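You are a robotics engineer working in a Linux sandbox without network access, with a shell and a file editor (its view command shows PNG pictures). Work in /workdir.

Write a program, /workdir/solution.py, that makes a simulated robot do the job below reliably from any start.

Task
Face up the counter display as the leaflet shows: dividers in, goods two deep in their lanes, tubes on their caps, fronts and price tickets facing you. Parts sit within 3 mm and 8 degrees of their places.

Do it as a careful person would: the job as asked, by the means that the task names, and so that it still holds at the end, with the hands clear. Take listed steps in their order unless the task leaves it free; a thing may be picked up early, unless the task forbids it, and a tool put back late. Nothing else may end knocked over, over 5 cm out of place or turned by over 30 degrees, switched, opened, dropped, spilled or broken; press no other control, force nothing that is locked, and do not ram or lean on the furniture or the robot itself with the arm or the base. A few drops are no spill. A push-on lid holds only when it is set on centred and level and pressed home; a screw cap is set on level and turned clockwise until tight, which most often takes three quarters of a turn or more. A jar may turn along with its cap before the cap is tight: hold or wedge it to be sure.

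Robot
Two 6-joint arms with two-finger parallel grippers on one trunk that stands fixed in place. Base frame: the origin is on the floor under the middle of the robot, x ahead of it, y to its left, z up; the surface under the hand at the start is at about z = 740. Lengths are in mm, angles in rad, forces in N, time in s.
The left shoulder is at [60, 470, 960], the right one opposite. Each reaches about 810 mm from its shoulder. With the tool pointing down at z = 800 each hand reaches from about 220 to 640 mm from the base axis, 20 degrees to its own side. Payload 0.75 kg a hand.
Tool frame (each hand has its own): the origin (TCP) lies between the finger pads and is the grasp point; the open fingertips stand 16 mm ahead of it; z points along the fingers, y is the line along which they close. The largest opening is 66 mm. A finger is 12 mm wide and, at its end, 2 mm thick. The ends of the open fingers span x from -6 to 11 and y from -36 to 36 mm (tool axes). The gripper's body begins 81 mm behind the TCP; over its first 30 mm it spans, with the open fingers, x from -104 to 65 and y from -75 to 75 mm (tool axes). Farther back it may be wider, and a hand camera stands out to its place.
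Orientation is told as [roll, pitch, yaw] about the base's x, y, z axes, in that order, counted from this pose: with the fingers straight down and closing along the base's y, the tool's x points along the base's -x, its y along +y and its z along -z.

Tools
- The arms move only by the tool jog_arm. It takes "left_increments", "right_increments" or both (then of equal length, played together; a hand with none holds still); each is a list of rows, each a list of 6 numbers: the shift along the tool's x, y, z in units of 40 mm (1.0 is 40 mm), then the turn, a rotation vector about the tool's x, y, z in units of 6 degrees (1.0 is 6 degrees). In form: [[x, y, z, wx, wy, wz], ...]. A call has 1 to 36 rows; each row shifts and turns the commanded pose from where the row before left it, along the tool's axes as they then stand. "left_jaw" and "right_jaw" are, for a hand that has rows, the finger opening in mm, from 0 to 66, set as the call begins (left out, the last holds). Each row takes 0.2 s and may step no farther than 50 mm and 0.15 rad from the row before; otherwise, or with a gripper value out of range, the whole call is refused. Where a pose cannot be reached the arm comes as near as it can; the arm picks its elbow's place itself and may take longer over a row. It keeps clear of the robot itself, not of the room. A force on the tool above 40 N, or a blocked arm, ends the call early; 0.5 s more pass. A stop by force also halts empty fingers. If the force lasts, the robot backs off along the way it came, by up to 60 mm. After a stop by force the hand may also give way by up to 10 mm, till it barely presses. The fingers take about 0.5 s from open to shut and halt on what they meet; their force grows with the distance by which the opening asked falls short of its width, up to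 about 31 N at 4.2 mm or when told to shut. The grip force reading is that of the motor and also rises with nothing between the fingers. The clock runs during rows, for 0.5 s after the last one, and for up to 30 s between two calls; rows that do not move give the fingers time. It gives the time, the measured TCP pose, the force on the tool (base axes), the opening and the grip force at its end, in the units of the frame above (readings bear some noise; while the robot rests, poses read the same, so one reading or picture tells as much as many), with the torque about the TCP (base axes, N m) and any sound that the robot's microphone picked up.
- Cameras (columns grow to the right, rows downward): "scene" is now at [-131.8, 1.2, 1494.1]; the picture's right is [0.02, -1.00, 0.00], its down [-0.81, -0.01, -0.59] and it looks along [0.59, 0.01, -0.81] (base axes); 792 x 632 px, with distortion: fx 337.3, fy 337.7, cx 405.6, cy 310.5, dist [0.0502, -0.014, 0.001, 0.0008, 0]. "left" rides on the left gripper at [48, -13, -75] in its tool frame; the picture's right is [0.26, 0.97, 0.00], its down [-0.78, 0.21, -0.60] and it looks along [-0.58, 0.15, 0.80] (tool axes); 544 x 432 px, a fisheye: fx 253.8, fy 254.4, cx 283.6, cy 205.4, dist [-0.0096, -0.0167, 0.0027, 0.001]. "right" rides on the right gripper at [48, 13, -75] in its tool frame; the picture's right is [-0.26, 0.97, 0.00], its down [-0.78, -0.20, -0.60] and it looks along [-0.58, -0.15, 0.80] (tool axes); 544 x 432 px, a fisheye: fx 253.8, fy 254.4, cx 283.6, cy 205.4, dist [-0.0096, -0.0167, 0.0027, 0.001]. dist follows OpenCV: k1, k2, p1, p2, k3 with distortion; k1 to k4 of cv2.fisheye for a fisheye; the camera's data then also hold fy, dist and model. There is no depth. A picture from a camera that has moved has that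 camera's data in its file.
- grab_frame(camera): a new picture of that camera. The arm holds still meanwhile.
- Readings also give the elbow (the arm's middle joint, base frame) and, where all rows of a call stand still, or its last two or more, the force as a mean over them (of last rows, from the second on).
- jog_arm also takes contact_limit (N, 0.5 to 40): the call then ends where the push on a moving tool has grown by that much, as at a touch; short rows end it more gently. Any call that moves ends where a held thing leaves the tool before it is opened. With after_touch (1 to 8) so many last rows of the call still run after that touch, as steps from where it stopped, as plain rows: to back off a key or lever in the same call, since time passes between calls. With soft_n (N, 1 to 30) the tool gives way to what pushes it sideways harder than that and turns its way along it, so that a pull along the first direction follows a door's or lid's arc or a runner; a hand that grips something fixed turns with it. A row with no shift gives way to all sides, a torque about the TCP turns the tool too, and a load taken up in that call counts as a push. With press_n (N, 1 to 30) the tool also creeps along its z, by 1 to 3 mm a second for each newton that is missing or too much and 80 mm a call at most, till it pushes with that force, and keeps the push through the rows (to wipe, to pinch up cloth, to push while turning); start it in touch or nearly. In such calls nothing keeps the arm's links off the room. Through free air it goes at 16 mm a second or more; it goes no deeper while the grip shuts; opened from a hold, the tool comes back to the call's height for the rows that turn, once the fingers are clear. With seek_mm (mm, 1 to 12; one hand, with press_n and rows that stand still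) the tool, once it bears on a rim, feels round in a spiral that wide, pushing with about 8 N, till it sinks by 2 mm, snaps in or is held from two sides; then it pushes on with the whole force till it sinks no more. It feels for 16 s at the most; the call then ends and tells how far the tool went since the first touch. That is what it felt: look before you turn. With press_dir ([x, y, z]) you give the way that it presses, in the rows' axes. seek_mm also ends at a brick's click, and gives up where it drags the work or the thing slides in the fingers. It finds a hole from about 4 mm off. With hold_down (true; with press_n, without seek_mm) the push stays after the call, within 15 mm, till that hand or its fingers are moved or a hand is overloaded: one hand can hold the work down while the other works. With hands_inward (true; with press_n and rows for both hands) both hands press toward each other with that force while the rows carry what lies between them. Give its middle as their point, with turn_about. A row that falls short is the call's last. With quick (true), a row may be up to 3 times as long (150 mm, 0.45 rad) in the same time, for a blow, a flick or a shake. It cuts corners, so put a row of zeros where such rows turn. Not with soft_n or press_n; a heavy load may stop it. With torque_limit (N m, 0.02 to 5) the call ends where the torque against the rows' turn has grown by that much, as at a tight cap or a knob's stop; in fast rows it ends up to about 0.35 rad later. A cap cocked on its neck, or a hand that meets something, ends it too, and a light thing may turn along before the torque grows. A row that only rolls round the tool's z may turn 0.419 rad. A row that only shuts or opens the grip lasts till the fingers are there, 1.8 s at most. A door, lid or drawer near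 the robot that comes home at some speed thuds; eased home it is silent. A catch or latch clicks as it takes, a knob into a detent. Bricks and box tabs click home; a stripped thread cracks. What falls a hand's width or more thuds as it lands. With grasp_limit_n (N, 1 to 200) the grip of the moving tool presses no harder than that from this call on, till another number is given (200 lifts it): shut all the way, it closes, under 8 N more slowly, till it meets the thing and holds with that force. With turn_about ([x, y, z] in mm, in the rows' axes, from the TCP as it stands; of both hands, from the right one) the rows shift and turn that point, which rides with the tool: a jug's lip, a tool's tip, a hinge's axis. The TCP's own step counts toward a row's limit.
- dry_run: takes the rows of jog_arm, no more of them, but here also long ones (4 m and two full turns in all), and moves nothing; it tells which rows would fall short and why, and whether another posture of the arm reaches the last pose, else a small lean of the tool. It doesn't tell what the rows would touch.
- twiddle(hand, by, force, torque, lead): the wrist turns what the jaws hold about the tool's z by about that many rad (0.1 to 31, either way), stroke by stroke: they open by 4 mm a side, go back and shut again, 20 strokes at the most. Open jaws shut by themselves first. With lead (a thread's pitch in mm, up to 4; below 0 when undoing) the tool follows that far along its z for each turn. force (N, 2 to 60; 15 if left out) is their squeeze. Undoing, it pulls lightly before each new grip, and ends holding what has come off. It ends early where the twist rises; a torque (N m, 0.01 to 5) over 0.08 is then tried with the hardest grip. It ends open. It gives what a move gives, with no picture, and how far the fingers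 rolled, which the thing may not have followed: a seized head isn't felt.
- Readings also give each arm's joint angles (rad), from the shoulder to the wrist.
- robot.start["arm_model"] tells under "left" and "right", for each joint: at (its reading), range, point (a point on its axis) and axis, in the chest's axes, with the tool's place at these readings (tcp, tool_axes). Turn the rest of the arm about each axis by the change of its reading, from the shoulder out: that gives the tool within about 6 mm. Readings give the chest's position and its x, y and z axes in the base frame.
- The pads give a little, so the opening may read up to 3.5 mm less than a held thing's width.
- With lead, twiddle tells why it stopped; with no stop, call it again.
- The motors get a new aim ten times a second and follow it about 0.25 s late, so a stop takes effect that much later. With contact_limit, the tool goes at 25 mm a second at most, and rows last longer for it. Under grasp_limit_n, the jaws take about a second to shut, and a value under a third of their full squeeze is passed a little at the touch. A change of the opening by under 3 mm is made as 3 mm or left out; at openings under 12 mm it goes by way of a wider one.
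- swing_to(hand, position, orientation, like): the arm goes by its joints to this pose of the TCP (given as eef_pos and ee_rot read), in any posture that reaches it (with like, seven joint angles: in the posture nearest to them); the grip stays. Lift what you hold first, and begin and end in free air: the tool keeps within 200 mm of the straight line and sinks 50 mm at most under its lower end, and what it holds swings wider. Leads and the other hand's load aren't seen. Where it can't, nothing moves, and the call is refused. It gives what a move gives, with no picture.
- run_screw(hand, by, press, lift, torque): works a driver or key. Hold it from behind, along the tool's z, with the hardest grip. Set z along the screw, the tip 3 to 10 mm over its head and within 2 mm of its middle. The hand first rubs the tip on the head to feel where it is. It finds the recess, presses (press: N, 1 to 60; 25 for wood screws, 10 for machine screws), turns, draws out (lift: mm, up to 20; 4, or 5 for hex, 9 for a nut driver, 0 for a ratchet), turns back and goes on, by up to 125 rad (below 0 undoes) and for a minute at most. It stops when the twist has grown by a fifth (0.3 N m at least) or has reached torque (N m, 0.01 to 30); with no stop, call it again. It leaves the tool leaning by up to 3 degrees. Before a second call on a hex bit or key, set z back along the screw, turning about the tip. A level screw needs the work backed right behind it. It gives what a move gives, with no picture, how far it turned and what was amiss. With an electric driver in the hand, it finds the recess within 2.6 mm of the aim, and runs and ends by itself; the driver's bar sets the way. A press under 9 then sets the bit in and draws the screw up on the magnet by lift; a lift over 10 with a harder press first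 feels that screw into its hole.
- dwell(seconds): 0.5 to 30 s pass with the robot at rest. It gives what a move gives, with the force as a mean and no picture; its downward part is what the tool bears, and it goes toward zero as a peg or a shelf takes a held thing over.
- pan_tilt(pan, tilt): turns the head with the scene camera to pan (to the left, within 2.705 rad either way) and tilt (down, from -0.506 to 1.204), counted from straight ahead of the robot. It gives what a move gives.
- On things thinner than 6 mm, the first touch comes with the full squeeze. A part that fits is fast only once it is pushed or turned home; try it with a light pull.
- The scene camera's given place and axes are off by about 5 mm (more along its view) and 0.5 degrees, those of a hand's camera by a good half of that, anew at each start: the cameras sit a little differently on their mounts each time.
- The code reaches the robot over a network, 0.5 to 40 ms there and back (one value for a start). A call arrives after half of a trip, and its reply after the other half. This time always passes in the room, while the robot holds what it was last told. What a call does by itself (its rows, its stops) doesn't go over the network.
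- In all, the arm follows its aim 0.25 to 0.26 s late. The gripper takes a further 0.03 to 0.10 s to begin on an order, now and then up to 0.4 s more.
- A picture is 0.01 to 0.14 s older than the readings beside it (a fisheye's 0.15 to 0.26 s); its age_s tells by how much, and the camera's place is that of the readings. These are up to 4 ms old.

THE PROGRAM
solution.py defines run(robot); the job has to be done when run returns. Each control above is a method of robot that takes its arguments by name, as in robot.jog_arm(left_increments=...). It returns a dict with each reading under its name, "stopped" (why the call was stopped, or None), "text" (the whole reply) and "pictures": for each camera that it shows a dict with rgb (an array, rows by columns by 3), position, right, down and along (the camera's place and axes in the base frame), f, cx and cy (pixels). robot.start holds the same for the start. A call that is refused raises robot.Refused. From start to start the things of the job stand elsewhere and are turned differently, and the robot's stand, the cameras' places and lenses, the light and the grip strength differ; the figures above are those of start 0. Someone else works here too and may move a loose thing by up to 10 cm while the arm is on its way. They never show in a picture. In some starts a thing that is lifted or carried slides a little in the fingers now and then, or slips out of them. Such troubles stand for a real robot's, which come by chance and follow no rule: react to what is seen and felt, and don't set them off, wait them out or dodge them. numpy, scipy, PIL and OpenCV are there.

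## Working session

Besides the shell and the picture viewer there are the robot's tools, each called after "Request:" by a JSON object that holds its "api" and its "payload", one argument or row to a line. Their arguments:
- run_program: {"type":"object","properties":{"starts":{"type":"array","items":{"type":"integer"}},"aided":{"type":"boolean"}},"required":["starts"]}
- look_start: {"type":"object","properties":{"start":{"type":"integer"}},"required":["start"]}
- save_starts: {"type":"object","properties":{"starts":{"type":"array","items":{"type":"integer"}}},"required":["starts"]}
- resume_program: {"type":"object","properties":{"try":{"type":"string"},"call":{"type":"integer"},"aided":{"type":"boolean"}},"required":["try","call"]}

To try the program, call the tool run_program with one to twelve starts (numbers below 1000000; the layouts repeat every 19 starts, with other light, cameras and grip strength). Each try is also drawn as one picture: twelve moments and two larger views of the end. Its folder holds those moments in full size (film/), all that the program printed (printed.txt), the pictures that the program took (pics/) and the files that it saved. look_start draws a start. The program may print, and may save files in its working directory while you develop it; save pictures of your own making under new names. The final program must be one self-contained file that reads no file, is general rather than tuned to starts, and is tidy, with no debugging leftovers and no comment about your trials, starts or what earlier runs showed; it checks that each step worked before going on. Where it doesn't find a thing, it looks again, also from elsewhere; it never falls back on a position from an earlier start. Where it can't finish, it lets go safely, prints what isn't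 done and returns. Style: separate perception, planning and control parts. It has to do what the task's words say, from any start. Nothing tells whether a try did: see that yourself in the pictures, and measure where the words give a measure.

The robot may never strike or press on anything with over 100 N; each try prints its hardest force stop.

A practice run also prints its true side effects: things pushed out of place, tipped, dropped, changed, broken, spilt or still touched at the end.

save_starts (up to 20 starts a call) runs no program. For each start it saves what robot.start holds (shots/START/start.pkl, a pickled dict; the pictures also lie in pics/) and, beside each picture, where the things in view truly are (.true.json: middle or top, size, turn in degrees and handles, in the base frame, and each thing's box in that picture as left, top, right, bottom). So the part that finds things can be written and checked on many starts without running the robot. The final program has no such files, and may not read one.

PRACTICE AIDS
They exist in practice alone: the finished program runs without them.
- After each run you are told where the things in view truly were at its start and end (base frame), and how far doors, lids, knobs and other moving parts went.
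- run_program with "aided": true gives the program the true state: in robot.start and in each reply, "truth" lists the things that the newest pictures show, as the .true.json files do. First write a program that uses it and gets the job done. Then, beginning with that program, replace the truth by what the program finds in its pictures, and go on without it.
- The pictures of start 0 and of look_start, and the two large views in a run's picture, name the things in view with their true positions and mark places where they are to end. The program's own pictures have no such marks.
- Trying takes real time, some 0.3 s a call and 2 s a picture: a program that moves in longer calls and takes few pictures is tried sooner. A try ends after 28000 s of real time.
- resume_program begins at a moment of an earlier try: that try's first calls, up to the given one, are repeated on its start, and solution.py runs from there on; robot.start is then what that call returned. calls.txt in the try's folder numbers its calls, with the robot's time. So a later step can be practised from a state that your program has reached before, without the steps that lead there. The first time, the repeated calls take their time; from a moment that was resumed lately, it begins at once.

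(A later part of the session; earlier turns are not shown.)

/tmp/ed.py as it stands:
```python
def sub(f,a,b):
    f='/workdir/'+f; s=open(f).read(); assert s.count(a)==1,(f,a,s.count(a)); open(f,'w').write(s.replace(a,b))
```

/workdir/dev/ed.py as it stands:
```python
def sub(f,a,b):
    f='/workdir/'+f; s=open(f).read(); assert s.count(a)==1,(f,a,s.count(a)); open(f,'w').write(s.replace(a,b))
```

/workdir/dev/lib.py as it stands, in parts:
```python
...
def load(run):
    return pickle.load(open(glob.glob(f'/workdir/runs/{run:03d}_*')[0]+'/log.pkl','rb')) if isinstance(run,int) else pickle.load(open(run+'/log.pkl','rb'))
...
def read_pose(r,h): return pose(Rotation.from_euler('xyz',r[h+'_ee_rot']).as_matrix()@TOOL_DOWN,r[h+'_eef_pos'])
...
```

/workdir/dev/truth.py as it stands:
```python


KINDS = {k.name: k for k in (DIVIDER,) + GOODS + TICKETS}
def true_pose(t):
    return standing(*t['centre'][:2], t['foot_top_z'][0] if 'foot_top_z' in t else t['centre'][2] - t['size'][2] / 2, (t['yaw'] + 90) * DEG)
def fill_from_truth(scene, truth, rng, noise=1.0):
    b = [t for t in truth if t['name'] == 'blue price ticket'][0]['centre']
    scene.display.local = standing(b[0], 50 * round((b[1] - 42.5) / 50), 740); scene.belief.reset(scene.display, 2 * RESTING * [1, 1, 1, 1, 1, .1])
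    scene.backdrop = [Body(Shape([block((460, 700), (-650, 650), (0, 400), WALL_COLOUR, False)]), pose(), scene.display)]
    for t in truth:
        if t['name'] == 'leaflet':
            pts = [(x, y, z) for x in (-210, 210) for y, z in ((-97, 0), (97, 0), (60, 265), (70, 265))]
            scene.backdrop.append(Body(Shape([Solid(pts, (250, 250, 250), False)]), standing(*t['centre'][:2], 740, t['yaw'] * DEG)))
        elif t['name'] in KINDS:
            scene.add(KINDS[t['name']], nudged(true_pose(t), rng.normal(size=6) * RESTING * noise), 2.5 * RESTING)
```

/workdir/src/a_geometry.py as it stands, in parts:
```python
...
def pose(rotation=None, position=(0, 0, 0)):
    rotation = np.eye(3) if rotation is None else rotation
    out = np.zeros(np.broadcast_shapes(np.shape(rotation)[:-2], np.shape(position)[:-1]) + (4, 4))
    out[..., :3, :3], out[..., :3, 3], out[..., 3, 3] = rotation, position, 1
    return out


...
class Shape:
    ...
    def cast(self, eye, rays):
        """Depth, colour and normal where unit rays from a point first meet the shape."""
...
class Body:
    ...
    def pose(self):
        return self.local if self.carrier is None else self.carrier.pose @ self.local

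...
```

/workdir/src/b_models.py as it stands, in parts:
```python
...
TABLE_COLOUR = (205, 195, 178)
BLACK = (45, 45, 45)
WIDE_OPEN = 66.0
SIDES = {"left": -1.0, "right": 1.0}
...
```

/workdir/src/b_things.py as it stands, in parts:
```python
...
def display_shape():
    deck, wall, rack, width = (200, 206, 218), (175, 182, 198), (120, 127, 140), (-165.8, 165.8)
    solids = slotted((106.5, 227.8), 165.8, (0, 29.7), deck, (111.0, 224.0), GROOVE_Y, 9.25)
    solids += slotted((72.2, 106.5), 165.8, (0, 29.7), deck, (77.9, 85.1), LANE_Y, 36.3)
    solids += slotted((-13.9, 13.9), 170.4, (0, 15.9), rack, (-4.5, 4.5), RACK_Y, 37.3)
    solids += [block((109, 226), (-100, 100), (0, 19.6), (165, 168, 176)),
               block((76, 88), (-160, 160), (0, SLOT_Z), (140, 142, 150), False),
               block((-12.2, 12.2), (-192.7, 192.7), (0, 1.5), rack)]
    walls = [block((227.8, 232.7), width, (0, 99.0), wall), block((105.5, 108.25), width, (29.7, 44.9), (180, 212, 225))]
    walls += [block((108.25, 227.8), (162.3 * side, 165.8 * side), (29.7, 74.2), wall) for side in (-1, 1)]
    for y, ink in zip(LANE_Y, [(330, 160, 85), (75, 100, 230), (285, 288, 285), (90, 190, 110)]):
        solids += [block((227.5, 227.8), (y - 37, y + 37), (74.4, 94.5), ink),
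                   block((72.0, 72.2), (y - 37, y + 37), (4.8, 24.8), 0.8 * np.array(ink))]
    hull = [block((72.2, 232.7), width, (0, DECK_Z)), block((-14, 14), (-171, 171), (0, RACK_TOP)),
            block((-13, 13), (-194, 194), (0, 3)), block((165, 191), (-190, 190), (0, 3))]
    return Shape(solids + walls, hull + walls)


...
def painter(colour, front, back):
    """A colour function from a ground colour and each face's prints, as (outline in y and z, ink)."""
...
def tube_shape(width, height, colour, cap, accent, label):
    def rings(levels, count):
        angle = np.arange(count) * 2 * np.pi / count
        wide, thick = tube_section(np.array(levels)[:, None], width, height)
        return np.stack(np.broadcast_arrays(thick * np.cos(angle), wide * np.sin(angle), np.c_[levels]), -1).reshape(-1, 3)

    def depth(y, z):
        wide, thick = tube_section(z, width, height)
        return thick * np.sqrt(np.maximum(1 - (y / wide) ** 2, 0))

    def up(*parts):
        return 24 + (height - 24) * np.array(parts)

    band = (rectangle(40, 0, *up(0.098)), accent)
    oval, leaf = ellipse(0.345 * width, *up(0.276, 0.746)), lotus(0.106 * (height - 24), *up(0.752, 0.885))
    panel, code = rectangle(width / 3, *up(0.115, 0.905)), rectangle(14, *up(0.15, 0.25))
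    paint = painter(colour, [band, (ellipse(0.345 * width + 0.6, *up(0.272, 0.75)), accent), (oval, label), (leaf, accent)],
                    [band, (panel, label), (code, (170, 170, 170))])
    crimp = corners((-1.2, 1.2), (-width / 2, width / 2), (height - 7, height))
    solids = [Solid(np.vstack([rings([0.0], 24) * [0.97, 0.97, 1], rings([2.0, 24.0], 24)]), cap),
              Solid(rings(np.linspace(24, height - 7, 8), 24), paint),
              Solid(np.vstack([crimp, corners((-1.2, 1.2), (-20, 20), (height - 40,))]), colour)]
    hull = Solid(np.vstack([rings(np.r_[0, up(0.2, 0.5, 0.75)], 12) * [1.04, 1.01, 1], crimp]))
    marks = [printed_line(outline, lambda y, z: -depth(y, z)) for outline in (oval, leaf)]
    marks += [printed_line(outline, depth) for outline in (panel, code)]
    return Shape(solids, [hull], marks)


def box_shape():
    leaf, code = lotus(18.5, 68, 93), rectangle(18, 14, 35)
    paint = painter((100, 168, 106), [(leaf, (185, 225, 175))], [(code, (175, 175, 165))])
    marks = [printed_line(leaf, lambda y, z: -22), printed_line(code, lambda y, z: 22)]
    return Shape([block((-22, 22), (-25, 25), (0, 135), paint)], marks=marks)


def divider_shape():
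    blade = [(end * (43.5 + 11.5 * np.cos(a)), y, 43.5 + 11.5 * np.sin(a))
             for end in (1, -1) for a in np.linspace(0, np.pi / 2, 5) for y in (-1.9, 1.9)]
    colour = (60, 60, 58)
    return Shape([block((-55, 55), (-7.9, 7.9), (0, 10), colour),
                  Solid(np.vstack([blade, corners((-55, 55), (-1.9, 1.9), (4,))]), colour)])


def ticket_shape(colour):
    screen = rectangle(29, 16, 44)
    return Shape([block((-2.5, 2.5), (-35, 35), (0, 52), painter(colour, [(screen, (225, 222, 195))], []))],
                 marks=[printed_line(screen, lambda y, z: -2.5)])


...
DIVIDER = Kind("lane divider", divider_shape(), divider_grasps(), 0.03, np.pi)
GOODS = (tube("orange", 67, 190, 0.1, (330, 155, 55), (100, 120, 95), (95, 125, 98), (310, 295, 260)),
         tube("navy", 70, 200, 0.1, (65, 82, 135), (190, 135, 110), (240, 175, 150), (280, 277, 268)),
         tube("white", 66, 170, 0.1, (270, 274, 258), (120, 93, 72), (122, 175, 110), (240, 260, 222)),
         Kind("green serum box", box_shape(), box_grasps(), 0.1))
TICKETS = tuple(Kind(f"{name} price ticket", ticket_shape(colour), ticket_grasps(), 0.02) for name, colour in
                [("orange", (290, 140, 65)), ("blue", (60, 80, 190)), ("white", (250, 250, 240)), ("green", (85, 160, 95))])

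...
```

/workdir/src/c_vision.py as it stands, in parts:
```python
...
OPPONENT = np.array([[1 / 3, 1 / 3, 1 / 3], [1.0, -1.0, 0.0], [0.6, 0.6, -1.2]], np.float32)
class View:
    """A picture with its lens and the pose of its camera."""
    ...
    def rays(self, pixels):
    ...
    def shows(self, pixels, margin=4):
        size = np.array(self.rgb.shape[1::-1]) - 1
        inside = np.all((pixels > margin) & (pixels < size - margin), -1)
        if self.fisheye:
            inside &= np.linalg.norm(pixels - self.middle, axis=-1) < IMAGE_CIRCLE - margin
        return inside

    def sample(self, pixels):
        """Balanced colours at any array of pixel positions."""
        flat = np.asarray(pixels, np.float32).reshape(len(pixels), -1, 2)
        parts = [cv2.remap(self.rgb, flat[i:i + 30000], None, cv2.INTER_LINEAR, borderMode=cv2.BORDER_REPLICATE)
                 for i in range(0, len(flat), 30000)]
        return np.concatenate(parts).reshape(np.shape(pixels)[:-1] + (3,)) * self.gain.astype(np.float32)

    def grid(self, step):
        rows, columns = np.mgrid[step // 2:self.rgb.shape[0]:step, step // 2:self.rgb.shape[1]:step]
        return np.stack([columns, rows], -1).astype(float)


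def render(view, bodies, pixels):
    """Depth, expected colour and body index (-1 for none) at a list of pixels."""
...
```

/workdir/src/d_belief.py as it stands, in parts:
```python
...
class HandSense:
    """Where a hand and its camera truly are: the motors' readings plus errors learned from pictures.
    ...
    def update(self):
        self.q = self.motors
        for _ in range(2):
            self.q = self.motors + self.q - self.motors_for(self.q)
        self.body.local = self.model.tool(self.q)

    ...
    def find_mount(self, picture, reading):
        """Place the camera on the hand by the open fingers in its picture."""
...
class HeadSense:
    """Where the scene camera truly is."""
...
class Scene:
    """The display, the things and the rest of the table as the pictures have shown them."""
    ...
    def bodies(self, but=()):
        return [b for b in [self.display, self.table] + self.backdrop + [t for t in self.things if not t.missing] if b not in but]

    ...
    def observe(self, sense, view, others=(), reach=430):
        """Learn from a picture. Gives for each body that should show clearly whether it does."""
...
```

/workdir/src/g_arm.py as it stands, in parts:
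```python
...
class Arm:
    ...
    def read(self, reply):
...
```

View /workdir/v/a.png

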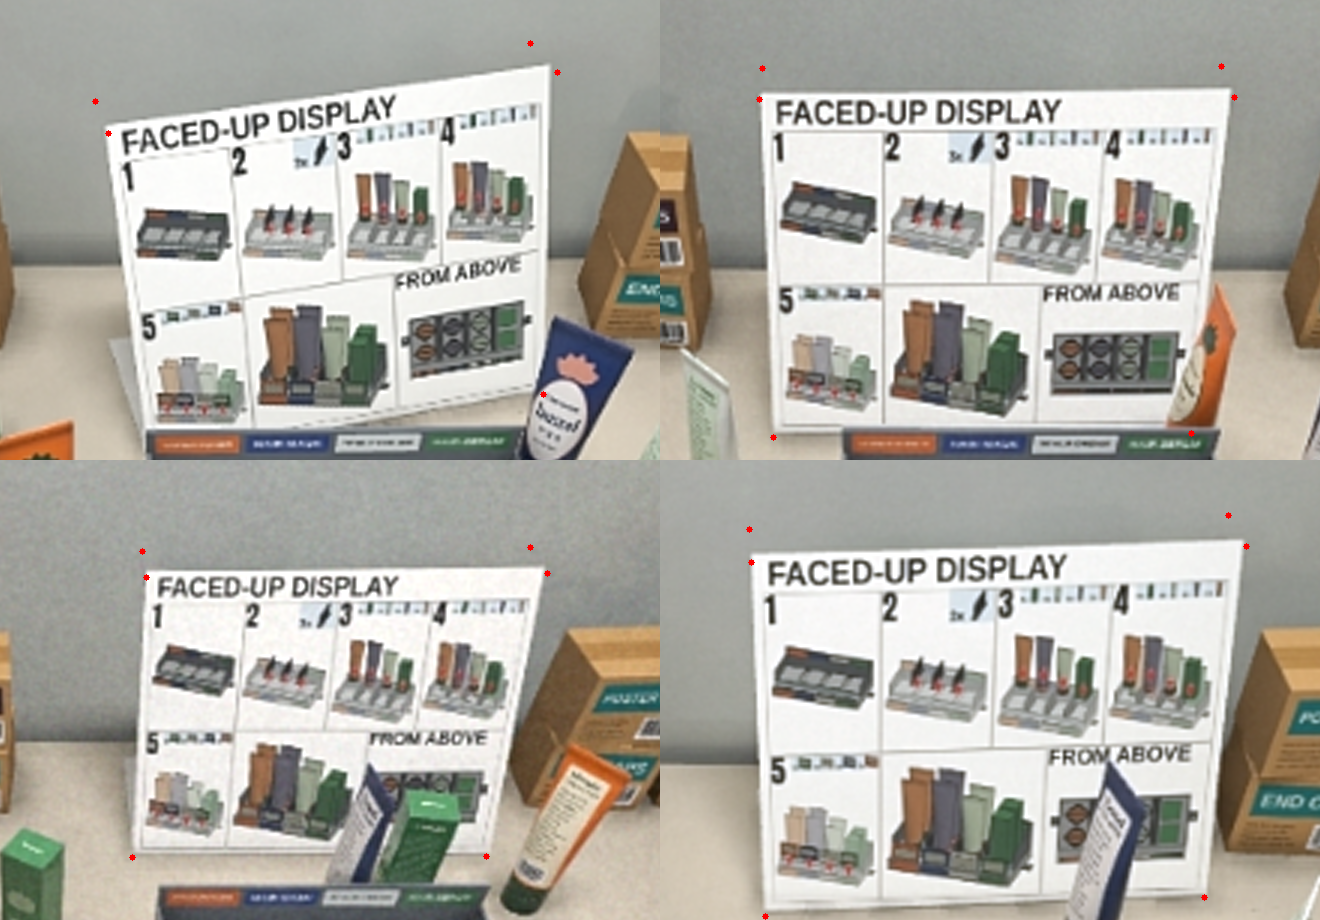

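```bash
cd /workdir/dev && cat >> lib.py <<'EOF'
def frames(s):
    L=load(glob.glob('/workdir/runs/01[45]_start%d'%s)[0]); return L,[(e['kw']['camera'],e['reply']) for e in L['log'] if e['name']=='grab_frame']
EOF
cat > cs.py <<'EOF'
exec(open('lib.py').read())
def tints(c):
    o=c@OPPONENT.T; return np.concatenate([np.log(o[...,:1]+20),o[...,1:]/(o[...,:1]+30)],-1)
D={}
for s in range(0,10):
    L,F=frames(s); sc=Scene(); fill_from_truth(sc,F[0][1]['truth'],np.random.default_rng(0),0); sc.backdrop=[]
    H={h:HandSense(h,sc.belief) for h in SIDES}
    for h in H: H[h].find_mount(L['start']['pictures'][h],read_pose(L['start'],h))
    H['scene']=HeadSense(F[0][1]['pictures']['scene'],sc.belief); N=[None]+L['notes']
    for (c,r),n in zip(F,N):
        v=View(r['pictures'][c])
        if n: H[c].motors=n['motors']; H[c].update()
        seen=sc.observe(H[c],v,reach=3000 if c=='scene' else 430)
        if not seen or np.median(list(seen.values()))<.6: print(s,c,'weak',np.round(list(seen.values()),2)); continue
        B=sc.bodies()+[H[c].body]; px=v.grid(3).reshape(-1,2); px=px[v.shows(px)]; d,col,own=render(v,B,px); got=v.sample(px)
        for i,b in enumerate(B):
            if not (own==i).any() or isinstance(b,Thing) and seen.get(b,0)<.6: continue
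            name=b.kind.name if isinstance(b,Thing) else 'display' if b is sc.display else 'table' if b is sc.table else 'hand'
            e=tints(col[own==i]); g=tints(got[own==i]); key=np.round(col[own==i]/col[own==i].sum(1,keepdims=True),2)
            for k in np.unique(key,axis=0):
                m=(key==k).all(1)
                if m.sum()>8: D.setdefault((name,tuple(k),c=='scene'),[]).append(np.r_[m.sum(),np.median(e[m],0),np.median(g[m]-e[m],0),1.48*np.median(np.abs(g[m]-e[m]-np.median(g[m]-e[m],0)),0)])
for k in sorted(D):
    a=np.array(D[k])
    if len(a)>5 and 'ticket' not in k[0]: print('%-16s %s n%3d px%5d'%(k[0],'S' if k[2] else 'H',len(a),a[:,0].mean()),'exp',a[:,1:4].mean(0),'bias',np.median(a[:,4:7],0),'between',a[:,4:7].std(0),'within',a[:,7:].mean(0))
EOF
OMP_NUM_THREADS=1 python cs.py
```

```text
1 left weak [0.56 0.61 0.51 0.47]
7 left weak []
display          H n 54 px   32 exp [ 4.6  -0.13 -0.92] bias [0.23 0.07 0.64] between [0.12 0.02 0.08] within [0.2  0.03 0.11]
display          S n 10 px   27 exp [ 4.55 -0.13 -0.9 ] bias [0.04 0.08 0.64] between [0.11 0.02 0.07] within [0.12 0.04 0.1 ]
display          H n 51 px   37 exp [ 4.55 -0.55  0.2 ] bias [ 0.27  0.4  -0.14] between [0.14 0.05 0.04] within [0.17 0.06 0.04]
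display          S n 10 px   30 exp [ 4.49 -0.54  0.19] bias [ 0.11  0.41 -0.11] between [0.13 0.02 0.05] within [0.16 0.04 0.08]
display          H n 63 px   66 exp [ 5.1  -0.13 -0.14] bias [0.   0.06 0.06] between [0.07 0.01 0.01] within [0.11 0.01 0.01]
display          S n 10 px   61 exp [ 4.99 -0.13 -0.14] bias [-0.16  0.05  0.05] between [0.09 0.01 0.01] within [0.08 0.02 0.02]
display          H n 63 px  171 exp [ 5.   -0.04 -0.12] bias [0.05 0.02 0.07] between [0.06 0.   0.01] within [0.16 0.02 0.04]
display          S n 10 px  117 exp [ 5.   -0.04 -0.12] bias [-0.11  0.03  0.1 ] between [0.02 0.01 0.02] within [0.12 0.03 0.07]
display          H n 69 px 1074 exp [ 5.42 -0.03 -0.08] bias [-0.05  0.    0.03] between [0.05 0.01 0.02] within [0.11 0.01 0.01]
display          S n 10 px  515 exp [ 5.43 -0.03 -0.08] bias [-0.08  0.    0.02] between [0.02 0.   0.01] within [0.13 0.01 0.01]
display          H n 68 px  369 exp [ 4.88 -0.03 -0.1 ] bias [-0.21  0.    0.05] between [0.05 0.01 0.04] within [0.11 0.02 0.04]
display          S n 10 px  224 exp [ 4.88 -0.03 -0.1 ] bias [-0.22 -0.    0.04] between [0.03 0.   0.01] within [0.12 0.02 0.03]
display          H n 51 px   33 exp [ 5.22 -0.01  0.01] bias [ 0.03 -0.   -0.01] between [0.09 0.02 0.04] within [0.11 0.01 0.02]
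display          S n 10 px   26 exp [ 5.22 -0.01  0.01] bias [-0.05 -0.01 -0.01] between [0.14 0.01 0.03] within [0.15 0.02 0.05]
display          H n 51 px   34 exp [4.87 0.7  0.79] bias [ 0.08 -0.33 -0.36] between [0.09 0.06 0.08] within [0.13 0.09 0.11]
display          S n 10 px   29 exp [4.81 0.69 0.77] bias [ 0.01 -0.3  -0.33] between [0.09 0.04 0.05] within [0.09 0.05 0.05]
green serum box  H n 42 px  293 exp [ 4.71 -0.41  0.2 ] bias [ 0.06  0.16 -0.05] between [0.15 0.06 0.05] within [0.13 0.11 0.03]
green serum box  S n 18 px  138 exp [ 4.55 -0.39  0.19] bias [ 0.03  0.17 -0.02] between [0.07 0.04 0.01] within [0.12 0.1  0.03]
green serum box  H n  7 px   17 exp [ 4.92 -0.16  0.15] bias [-0.01  0.08  0.03] between [0.11 0.03 0.01] within [0.02 0.01 0.01]
green serum box  H n  8 px   15 exp [4.81 0.   0.05] bias [ 0.1  -0.    0.02] between [0.11 0.02 0.04] within [0.12 0.03 0.02]
hand             H n 78 px 7206 exp [ 3.95  0.   -0.  ] bias [0.2  0.   0.03] between [0.1  0.   0.02] within [0.28 0.03 0.05]
lane divider     H n 98 px   96 exp [4.18 0.   0.02] bias [0.32 0.02 0.03] between [0.17 0.01 0.03] within [0.21 0.02 0.05]
lane divider     S n 26 px   66 exp [4.03 0.   0.02] bias [0.17 0.03 0.05] between [0.1  0.01 0.02] within [0.16 0.02 0.04]
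navy tube        H n 59 px  170 exp [ 4.37 -0.12 -0.52] bias [0.13 0.1  0.32] between [0.16 0.03 0.1 ] within [0.18 0.04 0.14]
navy tube        S n 20 px   57 exp [ 4.35 -0.12 -0.51] bias [0.1 0.1 0.3] between [0.06 0.02 0.06] within [0.18 0.06 0.17]
navy tube        H n 10 px   13 exp [4.83 0.   0.  ] bias [0.19 0.02 0.08] between [0.11 0.01 0.03] within [0.12 0.01 0.02]
navy tube        H n 60 px  116 exp [5.29 0.01 0.04] bias [-0.05  0.02  0.01] between [0.08 0.01 0.03] within [0.1  0.01 0.03]
navy tube        S n 20 px   44 exp [5.29 0.01 0.04] bias [-0.04  0.01 -0.01] between [0.08 0.01 0.03] within [0.12 0.01 0.03]
navy tube        H n 53 px   32 exp [4.94 0.28 0.29] bias [ 0.04 -0.04 -0.05] between [0.14 0.04 0.04] within [0.09 0.06 0.06]
navy tube        S n 14 px   15 exp [4.93 0.28 0.29] bias [ 0.04 -0.04 -0.08] between [0.1  0.03 0.03] within [0.08 0.07 0.09]
navy tube        H n 44 px   17 exp [4.67 0.28 0.32] bias [ 0.11 -0.04 -0.05] between [0.18 0.03 0.03] within [0.12 0.05 0.04]
navy tube        S n 10 px   11 exp [4.67 0.28 0.32] bias [ 0.04  0.01 -0.01] between [0.06 0.03 0.03] within [0.13 0.05 0.04]
orange tube      H n 36 px   25 exp [ 4.46 -0.19  0.09] bias [0.09 0.22 0.1 ] between [0.2  0.05 0.04] within [0.19 0.13 0.1 ]
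orange tube      S n 14 px   16 exp [ 4.45 -0.19  0.09] bias [-0.03  0.23  0.15] between [0.08 0.05 0.06] within [0.26 0.19 0.18]
orange tube      H n 34 px   16 exp [ 4.42 -0.13  0.12] bias [0.07 0.11 0.02] between [0.16 0.03 0.01] within [0.16 0.04 0.02]
orange tube      S n 14 px   12 exp [ 4.42 -0.13  0.12] bias [-0.1   0.08  0.02] between [0.05 0.02 0.02] within [0.12 0.05 0.03]
orange tube      H n  9 px   12 exp [ 4.84  0.   -0.  ] bias [0.22 0.04 0.08] between [0.11 0.01 0.03] within [0.15 0.01 0.03]
orange tube      H n 41 px  102 exp [5.33 0.04 0.15] bias [-0.12  0.02  0.03] between [0.09 0.02 0.03] within [0.08 0.02 0.03]
orange tube      S n 20 px   43 exp [5.33 0.04 0.15] bias [-0.04  0.01  0.01] between [0.1  0.01 0.01] within [0.09 0.02 0.03]
orange tube      H n 40 px  121 exp [4.88 0.77 0.99] bias [-0.01 -0.24 -0.36] between [0.12 0.12 0.14] within [0.13 0.12 0.16]
orange tube      S n 20 px   59 exp [4.86 0.76 0.98] bias [-0.04 -0.23 -0.32] between [0.07 0.06 0.08] within [0.12 0.15 0.17]
table            H n 78 px 6826 exp [5.36 0.04 0.12] bias [ 0. -0. -0.] between [0.02 0.   0.01] within [0.12 0.01 0.02]
table            S n 10 px 7851 exp [5.36 0.04 0.12] bias [-0.01 -0.   -0.  ] between [0.01 0.   0.  ] within [0.1  0.01 0.02]
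white tube       H n 37 px   22 exp [ 4.65 -0.29  0.25] bias [ 0.12  0.19 -0.04] between [0.12 0.06 0.03] within [0.15 0.09 0.04]
white tube       H n  8 px   12 exp [ 4.84  0.   -0.  ] bias [0.11 0.02 0.08] between [0.09 0.01 0.03] within [0.15 0.01 0.02]
white tube       H n 40 px   98 exp [ 5.19 -0.07  0.12] bias [ 0.01  0.02 -0.02] between [0.09 0.02 0.02] within [0.09 0.02 0.02]
white tube       S n 20 px   37 exp [ 5.18 -0.07  0.12] bias [ 0.07  0.02 -0.03] between [0.09 0.02 0.01] within [0.08 0.02 0.02]
white tube       H n 42 px  107 exp [ 5.23 -0.01  0.05] bias [0.02 0.01 0.01] between [0.08 0.01 0.03] within [0.09 0.02 0.03]
white tube       S n 20 px   40 exp [ 5.2  -0.01  0.05] bias [0.07 0.01 0.  ] between [0.1  0.01 0.02] within [0.11 0.02 0.03]
white tube       H n 34 px   19 exp [4.34 0.19 0.29] bias [ 0.12 -0.06 -0.04] between [0.16 0.03 0.03] within [0.17 0.05 0.04]
white tube       S n 14 px   11 exp [4.34 0.19 0.29] bias [-0.02 -0.03  0.  ] between [0.04 0.03 0.02] within [0.15 0.05 0.04]
```

```bash
cd /workdir/dev && cat > cs2.py <<'EOF'
exec(open('lib.py').read())
D={}
for s in range(0,10):
    L,F=frames(s); sc=Scene(); fill_from_truth(sc,F[0][1]['truth'],np.random.default_rng(0),0); sc.backdrop=[]
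    H={h:HandSense(h,sc.belief) for h in SIDES}
    for h in H: H[h].find_mount(L['start']['pictures'][h],read_pose(L['start'],h))
    H['scene']=HeadSense(F[0][1]['pictures']['scene'],sc.belief); N=[None]+L['notes']
    for (c,r),n in zip(F,N):
        v=View(r['pictures'][c])
        if n: H[c].motors=n['motors']; H[c].update()
        seen=sc.observe(H[c],v,reach=3000 if c=='scene' else 430)
        if not seen or np.median(list(seen.values()))<.62 or c=='scene': continue
        B=sc.bodies()+[H[c].body]; px=v.grid(2).reshape(-1,2); px=px[v.shows(px)]; d,col,own=render(v,B,px); got=v.sample(px); rays=v.rays(px)
        for i,b in enumerate(B):
            if not (own==i).any() or isinstance(b,Thing) and seen.get(b,0)<.6: continue
            name=b.kind.name if isinstance(b,Thing) else 'display' if b is sc.display else 'table' if b is sc.table else 'hand'
            R=b.pose[:3,:3]; _,paint,nor=b.shape.cast((v.pose[:3,3]-b.pose[:3,3])@R,rays[own==i]@R); up=nor@R[2]; light=.6+.4*np.clip(up,-.5,1); key=np.c_[np.round(paint),up>.7]
            for k in np.unique(key,axis=0):
                m=(key==k).all(1)
                if m.sum()>15: D.setdefault((name,tuple(k.astype(int).tolist())),[]).append(np.median(got[own==i][m]/light[m,None],0))
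for k in sorted(D):
    a=np.array(D[k])
    if len(a)>3: print('%-20s %-22s n%3d'%(k[0],k[1],len(a)),np.round(np.median(a,0)),np.round(a.std(0)))
EOF
OMP_NUM_THREADS=1 python cs2.py
```

```text
blue price ticket    (60, 80, 190, 0)       n 20 [109. 121. 143.] [19. 21. 23.]
blue price ticket    (60, 80, 190, 1)       n 29 [ 91. 105. 162.] [7. 6. 6.]
blue price ticket    (225, 222, 195, 0)     n  6 [171. 176. 177.] [7. 7. 4.]
display              (60, 80, 184, 0)       n 29 [192. 186. 182.] [36. 34. 30.]
display              (72, 152, 88, 0)       n 34 [221. 217. 189.] [44. 39. 40.]
display              (75, 100, 230, 0)      n 51 [129. 145. 202.] [32. 30. 26.]
display              (90, 190, 110, 0)      n 42 [143. 183. 154.] [19. 19. 20.]
display              (120, 127, 140, 0)     n 54 [176. 174. 168.] [34. 33. 32.]
display              (120, 127, 140, 1)     n 63 [130. 134. 138.] [10.  9.  9.]
display              (140, 142, 150, 1)     n 59 [141. 144. 148.] [ 9. 10. 10.]
display              (165, 168, 176, 1)     n 66 [157. 161. 167.] [6. 6. 6.]
display              (175, 182, 198, 0)     n 68 [142. 145. 148.] [10.  9. 10.]
display              (175, 182, 198, 1)     n 67 [144. 147. 152.] [6. 6. 7.]
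display              (180, 212, 225, 0)     n 57 [202. 221. 231.] [36. 37. 38.]
display              (180, 212, 225, 1)     n 63 [184. 198. 208.] [10. 11. 11.]
display              (200, 206, 218, 0)     n 69 [177. 174. 165.] [13. 14. 15.]
display              (200, 206, 218, 1)     n 68 [194. 198. 205.] [8. 8. 8.]
display              (228, 230, 228, 0)     n 32 [237. 228. 212.] [38. 37. 34.]
display              (264, 128, 68, 0)      n 27 [250. 197. 166.] [14. 17. 18.]
display              (285, 288, 285, 0)     n 46 [299. 305. 307.] [16. 16. 18.]
display              (330, 160, 85, 0)      n 44 [286. 172. 124.] [15. 22. 30.]
green price ticket   (85, 160, 95, 0)       n 29 [117. 138. 123.] [12. 13. 14.]
green price ticket   (85, 160, 95, 1)       n 39 [116. 159. 124.] [9. 9. 9.]
green price ticket   (225, 222, 195, 0)     n  9 [146. 153. 144.] [15. 20. 16.]
green serum box      (100, 168, 106, 0)     n 41 [134. 170. 127.] [46. 40. 39.]
green serum box      (100, 168, 106, 1)     n 38 [102. 166. 115.] [26. 26. 27.]
green serum box      (175, 175, 165, 0)     n 10 [198. 202. 181.] [19. 19. 23.]
green serum box      (185, 225, 175, 0)     n  8 [209. 228. 182.] [34. 35. 32.]
hand                 (45, 45, 45, 0)        n 77 [64. 63. 59.] [12. 11. 10.]
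hand                 (45, 45, 45, 1)        n 77 [66. 68. 69.] [18. 19. 19.]
lane divider         (60, 60, 58, 0)        n 96 [117. 111. 106.] [30. 30. 31.]
lane divider         (60, 60, 58, 1)        n 98 [74. 73. 71.] [22. 22. 23.]
navy tube            (65, 82, 135, 0)       n 58 [101. 105. 136.] [31. 26. 20.]
navy tube            (65, 82, 135, 1)       n 34 [ 85.  90. 119.] [30. 30. 32.]
navy tube            (170, 170, 170, 0)     n 11 [216. 209. 194.] [24. 24. 25.]
navy tube            (190, 135, 110, 0)     n 45 [207. 155. 133.] [39. 36. 33.]
navy tube            (240, 175, 150, 0)     n 53 [244. 181. 164.] [35. 29. 28.]
navy tube            (280, 277, 268, 0)     n 60 [269. 258. 249.] [25. 25. 27.]
orange price ticket  (225, 222, 195, 0)     n  9 [188. 170. 154.] [14. 11. 12.]
orange price ticket  (290, 140, 65, 0)      n 24 [201. 145. 117.] [22. 14. 18.]
orange price ticket  (290, 140, 65, 1)      n 30 [244. 165. 118.] [15. 12. 18.]
orange tube          (95, 125, 98, 0)       n 38 [135. 125. 101.] [36. 29. 28.]
orange tube          (100, 120, 95, 0)      n 35 [118. 123. 103.] [31. 26. 24.]
orange tube          (170, 170, 170, 0)     n 12 [231. 225. 211.] [23. 22. 20.]
orange tube          (310, 295, 260, 0)     n 41 [280. 256. 218.] [27. 26. 26.]
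orange tube          (330, 155, 55, 0)      n 40 [275. 158.  92.] [25. 26. 32.]
orange tube          (330, 155, 55, 1)      n 24 [221. 139.  81.] [27. 25. 24.]
table                (205, 195, 178, 1)     n 77 [205. 195. 178.] [4. 4. 3.]
white price ticket   (225, 222, 195, 0)     n  4 [188. 189. 181.] [18. 17. 18.]
white price ticket   (250, 250, 240, 0)     n 20 [208. 204. 192.] [16. 14. 13.]
white price ticket   (250, 250, 240, 1)     n 22 [264. 264. 272.] [19. 20. 19.]
white tube           (120, 93, 72, 0)       n 33 [129. 109.  85.] [23. 25. 24.]
white tube           (122, 175, 110, 0)     n 37 [151. 185. 131.] [26. 22. 24.]
white tube           (170, 170, 170, 0)     n  9 [209. 205. 189.] [20. 21. 23.]
white tube           (240, 260, 222, 0)     n 40 [251. 256. 224.] [23. 25. 24.]
white tube           (270, 274, 258, 0)     n 42 [282. 282. 264.] [23. 24. 25.]
white tube           (270, 274, 258, 1)     n 18 [251. 253. 248.] [20. 20. 22.]
```

```bash
cd /workdir/dev && cat > sup.py <<'EOF'
exec(open('lib.py').read())
R={}
for s in range(0,10):
    L,F=frames(s); sc=Scene(); fill_from_truth(sc,F[0][1]['truth'],np.random.default_rng(0),0); sc.backdrop=[]; T0={t:t.pose for t in sc.things}
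    H={h:HandSense(h,sc.belief) for h in SIDES}
    for h in H: H[h].find_mount(L['start']['pictures'][h],read_pose(L['start'],h))
    H['scene']=HeadSense(F[0][1]['pictures']['scene'],sc.belief); N=[None]+L['notes']
    for (c,r),n in zip(F,N):
        v=View(r['pictures'][c])
        if n: H[c].motors=n['motors']; H[c].update()
        for b,x in sc.observe(H[c],v,reach=3000 if c=='scene' else 430).items(): R.setdefault((b.kind.name if isinstance(b,Thing) else 'display',c=='scene'),[]).append(x)
    for t in sc.things: R.setdefault(('err '+t.kind.name,False),[]).append(np.linalg.norm((t.pose-T0[t])[:2,3]))
print('; '.join('%s%s %.2f/%.2f'%(k[0][:14],' S' if k[1] else '',np.mean(R[k]),np.percentile(R[k],10)) for k in sorted(R)))
EOF
OMP_NUM_THREADS=1 python sup.py; python - <<'EOF'
exec(open('/workdir/dev/ed.py').read()); f='src/b_things.py'
sub(f,"(200, 206, 218), (175, 182, 198), (120, 127, 140), (-165.8","(190, 193, 198), (143, 146, 150), (132, 136, 140), (-165.8")
sub(f,"(165, 168, 176)","(157, 161, 167)"); sub(f,"(180, 212, 225)","(188, 203, 213)")
sub(f,"[(330, 160, 85), (75, 100, 230), (285, 288, 285), (90, 190, 110)]","[(286, 172, 124), (120, 138, 202), (295, 300, 300), (135, 183, 148)]")
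sub(f,"0.8 * np.array(ink)","0.85 * np.array(ink)")
sub(f,"(code, (170, 170, 170))","(code, (215, 208, 195))")
sub(f,"painter((100, 168, 106), [(leaf, (185, 225, 175))], [(code, (175, 175, 165))])","painter((118, 168, 120), [(leaf, (205, 228, 182))], [(code, (198, 202, 181))])")
sub(f,"colour = (60, 60, 58)","colour = (85, 83, 80)"); sub(f,"(225, 222, 195)","(200, 198, 182)")
sub(f,"(330, 155, 55), (100, 120, 95), (95, 125, 98), (310, 295, 260)","(272, 158, 90), (118, 123, 103), (120, 127, 103), (280, 258, 220)")
sub(f,"(65, 82, 135), (190, 135, 110), (240, 175, 150), (280, 277, 268)","(95, 100, 132), (205, 155, 133), (244, 181, 164), (269, 260, 250)")
sub(f,"(270, 274, 258), (120, 93, 72), (122, 175, 110), (240, 260, 222)","(278, 279, 262), (129, 109, 85), (151, 185, 131), (251, 257, 224)")
sub(f,'[("orange", (290, 140, 65)), ("blue", (60, 80, 190)), ("white", (250, 250, 240)), ("green", (85, 160, 95))]','[("orange", (245, 150, 100)), ("blue", (88, 102, 165)), ("white", (255, 255, 250)), ("green", (110, 158, 120))]')
sub('src/b_models.py',"BLACK = (45, 45, 45)","BLACK = (62, 62, 60)")
EOF
OMP_NUM_THREADS=1 python sup.py
```

```text
blue price tic 0.83/0.68; blue price tic S 0.84/0.73; display 0.83/0.76; display S 0.91/0.89; err blue price 0.48/0.32; err green pric 0.49/0.17; err green seru 0.70/0.29; err lane divid 0.51/0.21; err navy tube 1.01/0.25; err orange pri 0.48/0.30; err orange tub 0.96/0.31; err white pric 0.44/0.27; err white tube 1.13/0.55; green price ti 0.81/0.67; green price ti S 0.90/0.81; green serum bo 0.77/0.50; green serum bo S 0.95/0.90; lane divider 0.79/0.62; lane divider S 0.79/0.60; navy tube 0.74/0.62; navy tube S 0.89/0.81; orange price t 0.80/0.65; orange price t S 0.80/0.75; orange tube 0.71/0.58; orange tube S 0.90/0.81; white price ti 0.90/0.80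; white price ti S 0.70/0.59; white tube 0.68/0.46; white tube S 0.83/0.78
blue price tic 0.92/0.80; blue price tic S 0.93/0.84; display 0.85/0.79; display S 0.92/0.91; err blue price 0.49/0.33; err green pric 0.48/0.16; err green seru 0.71/0.31; err lane divid 0.51/0.23; err navy tube 1.07/0.27; err orange pri 0.48/0.31; err orange tub 0.97/0.37; err white pric 0.44/0.30; err white tube 1.13/0.51; green price ti 0.91/0.74; green price ti S 0.92/0.83; green serum bo 0.79/0.52; green serum bo S 0.96/0.90; lane divider 0.76/0.60; lane divider S 0.79/0.64; navy tube 0.75/0.63; navy tube S 0.91/0.82; orange price t 0.92/0.81; orange price t S 0.87/0.82; orange tube 0.77/0.62; orange tube S 0.93/0.85; white price ti 0.91/0.82; white price ti S 0.69/0.58; white tube 0.70/0.50; white tube S 0.85/0.80
```

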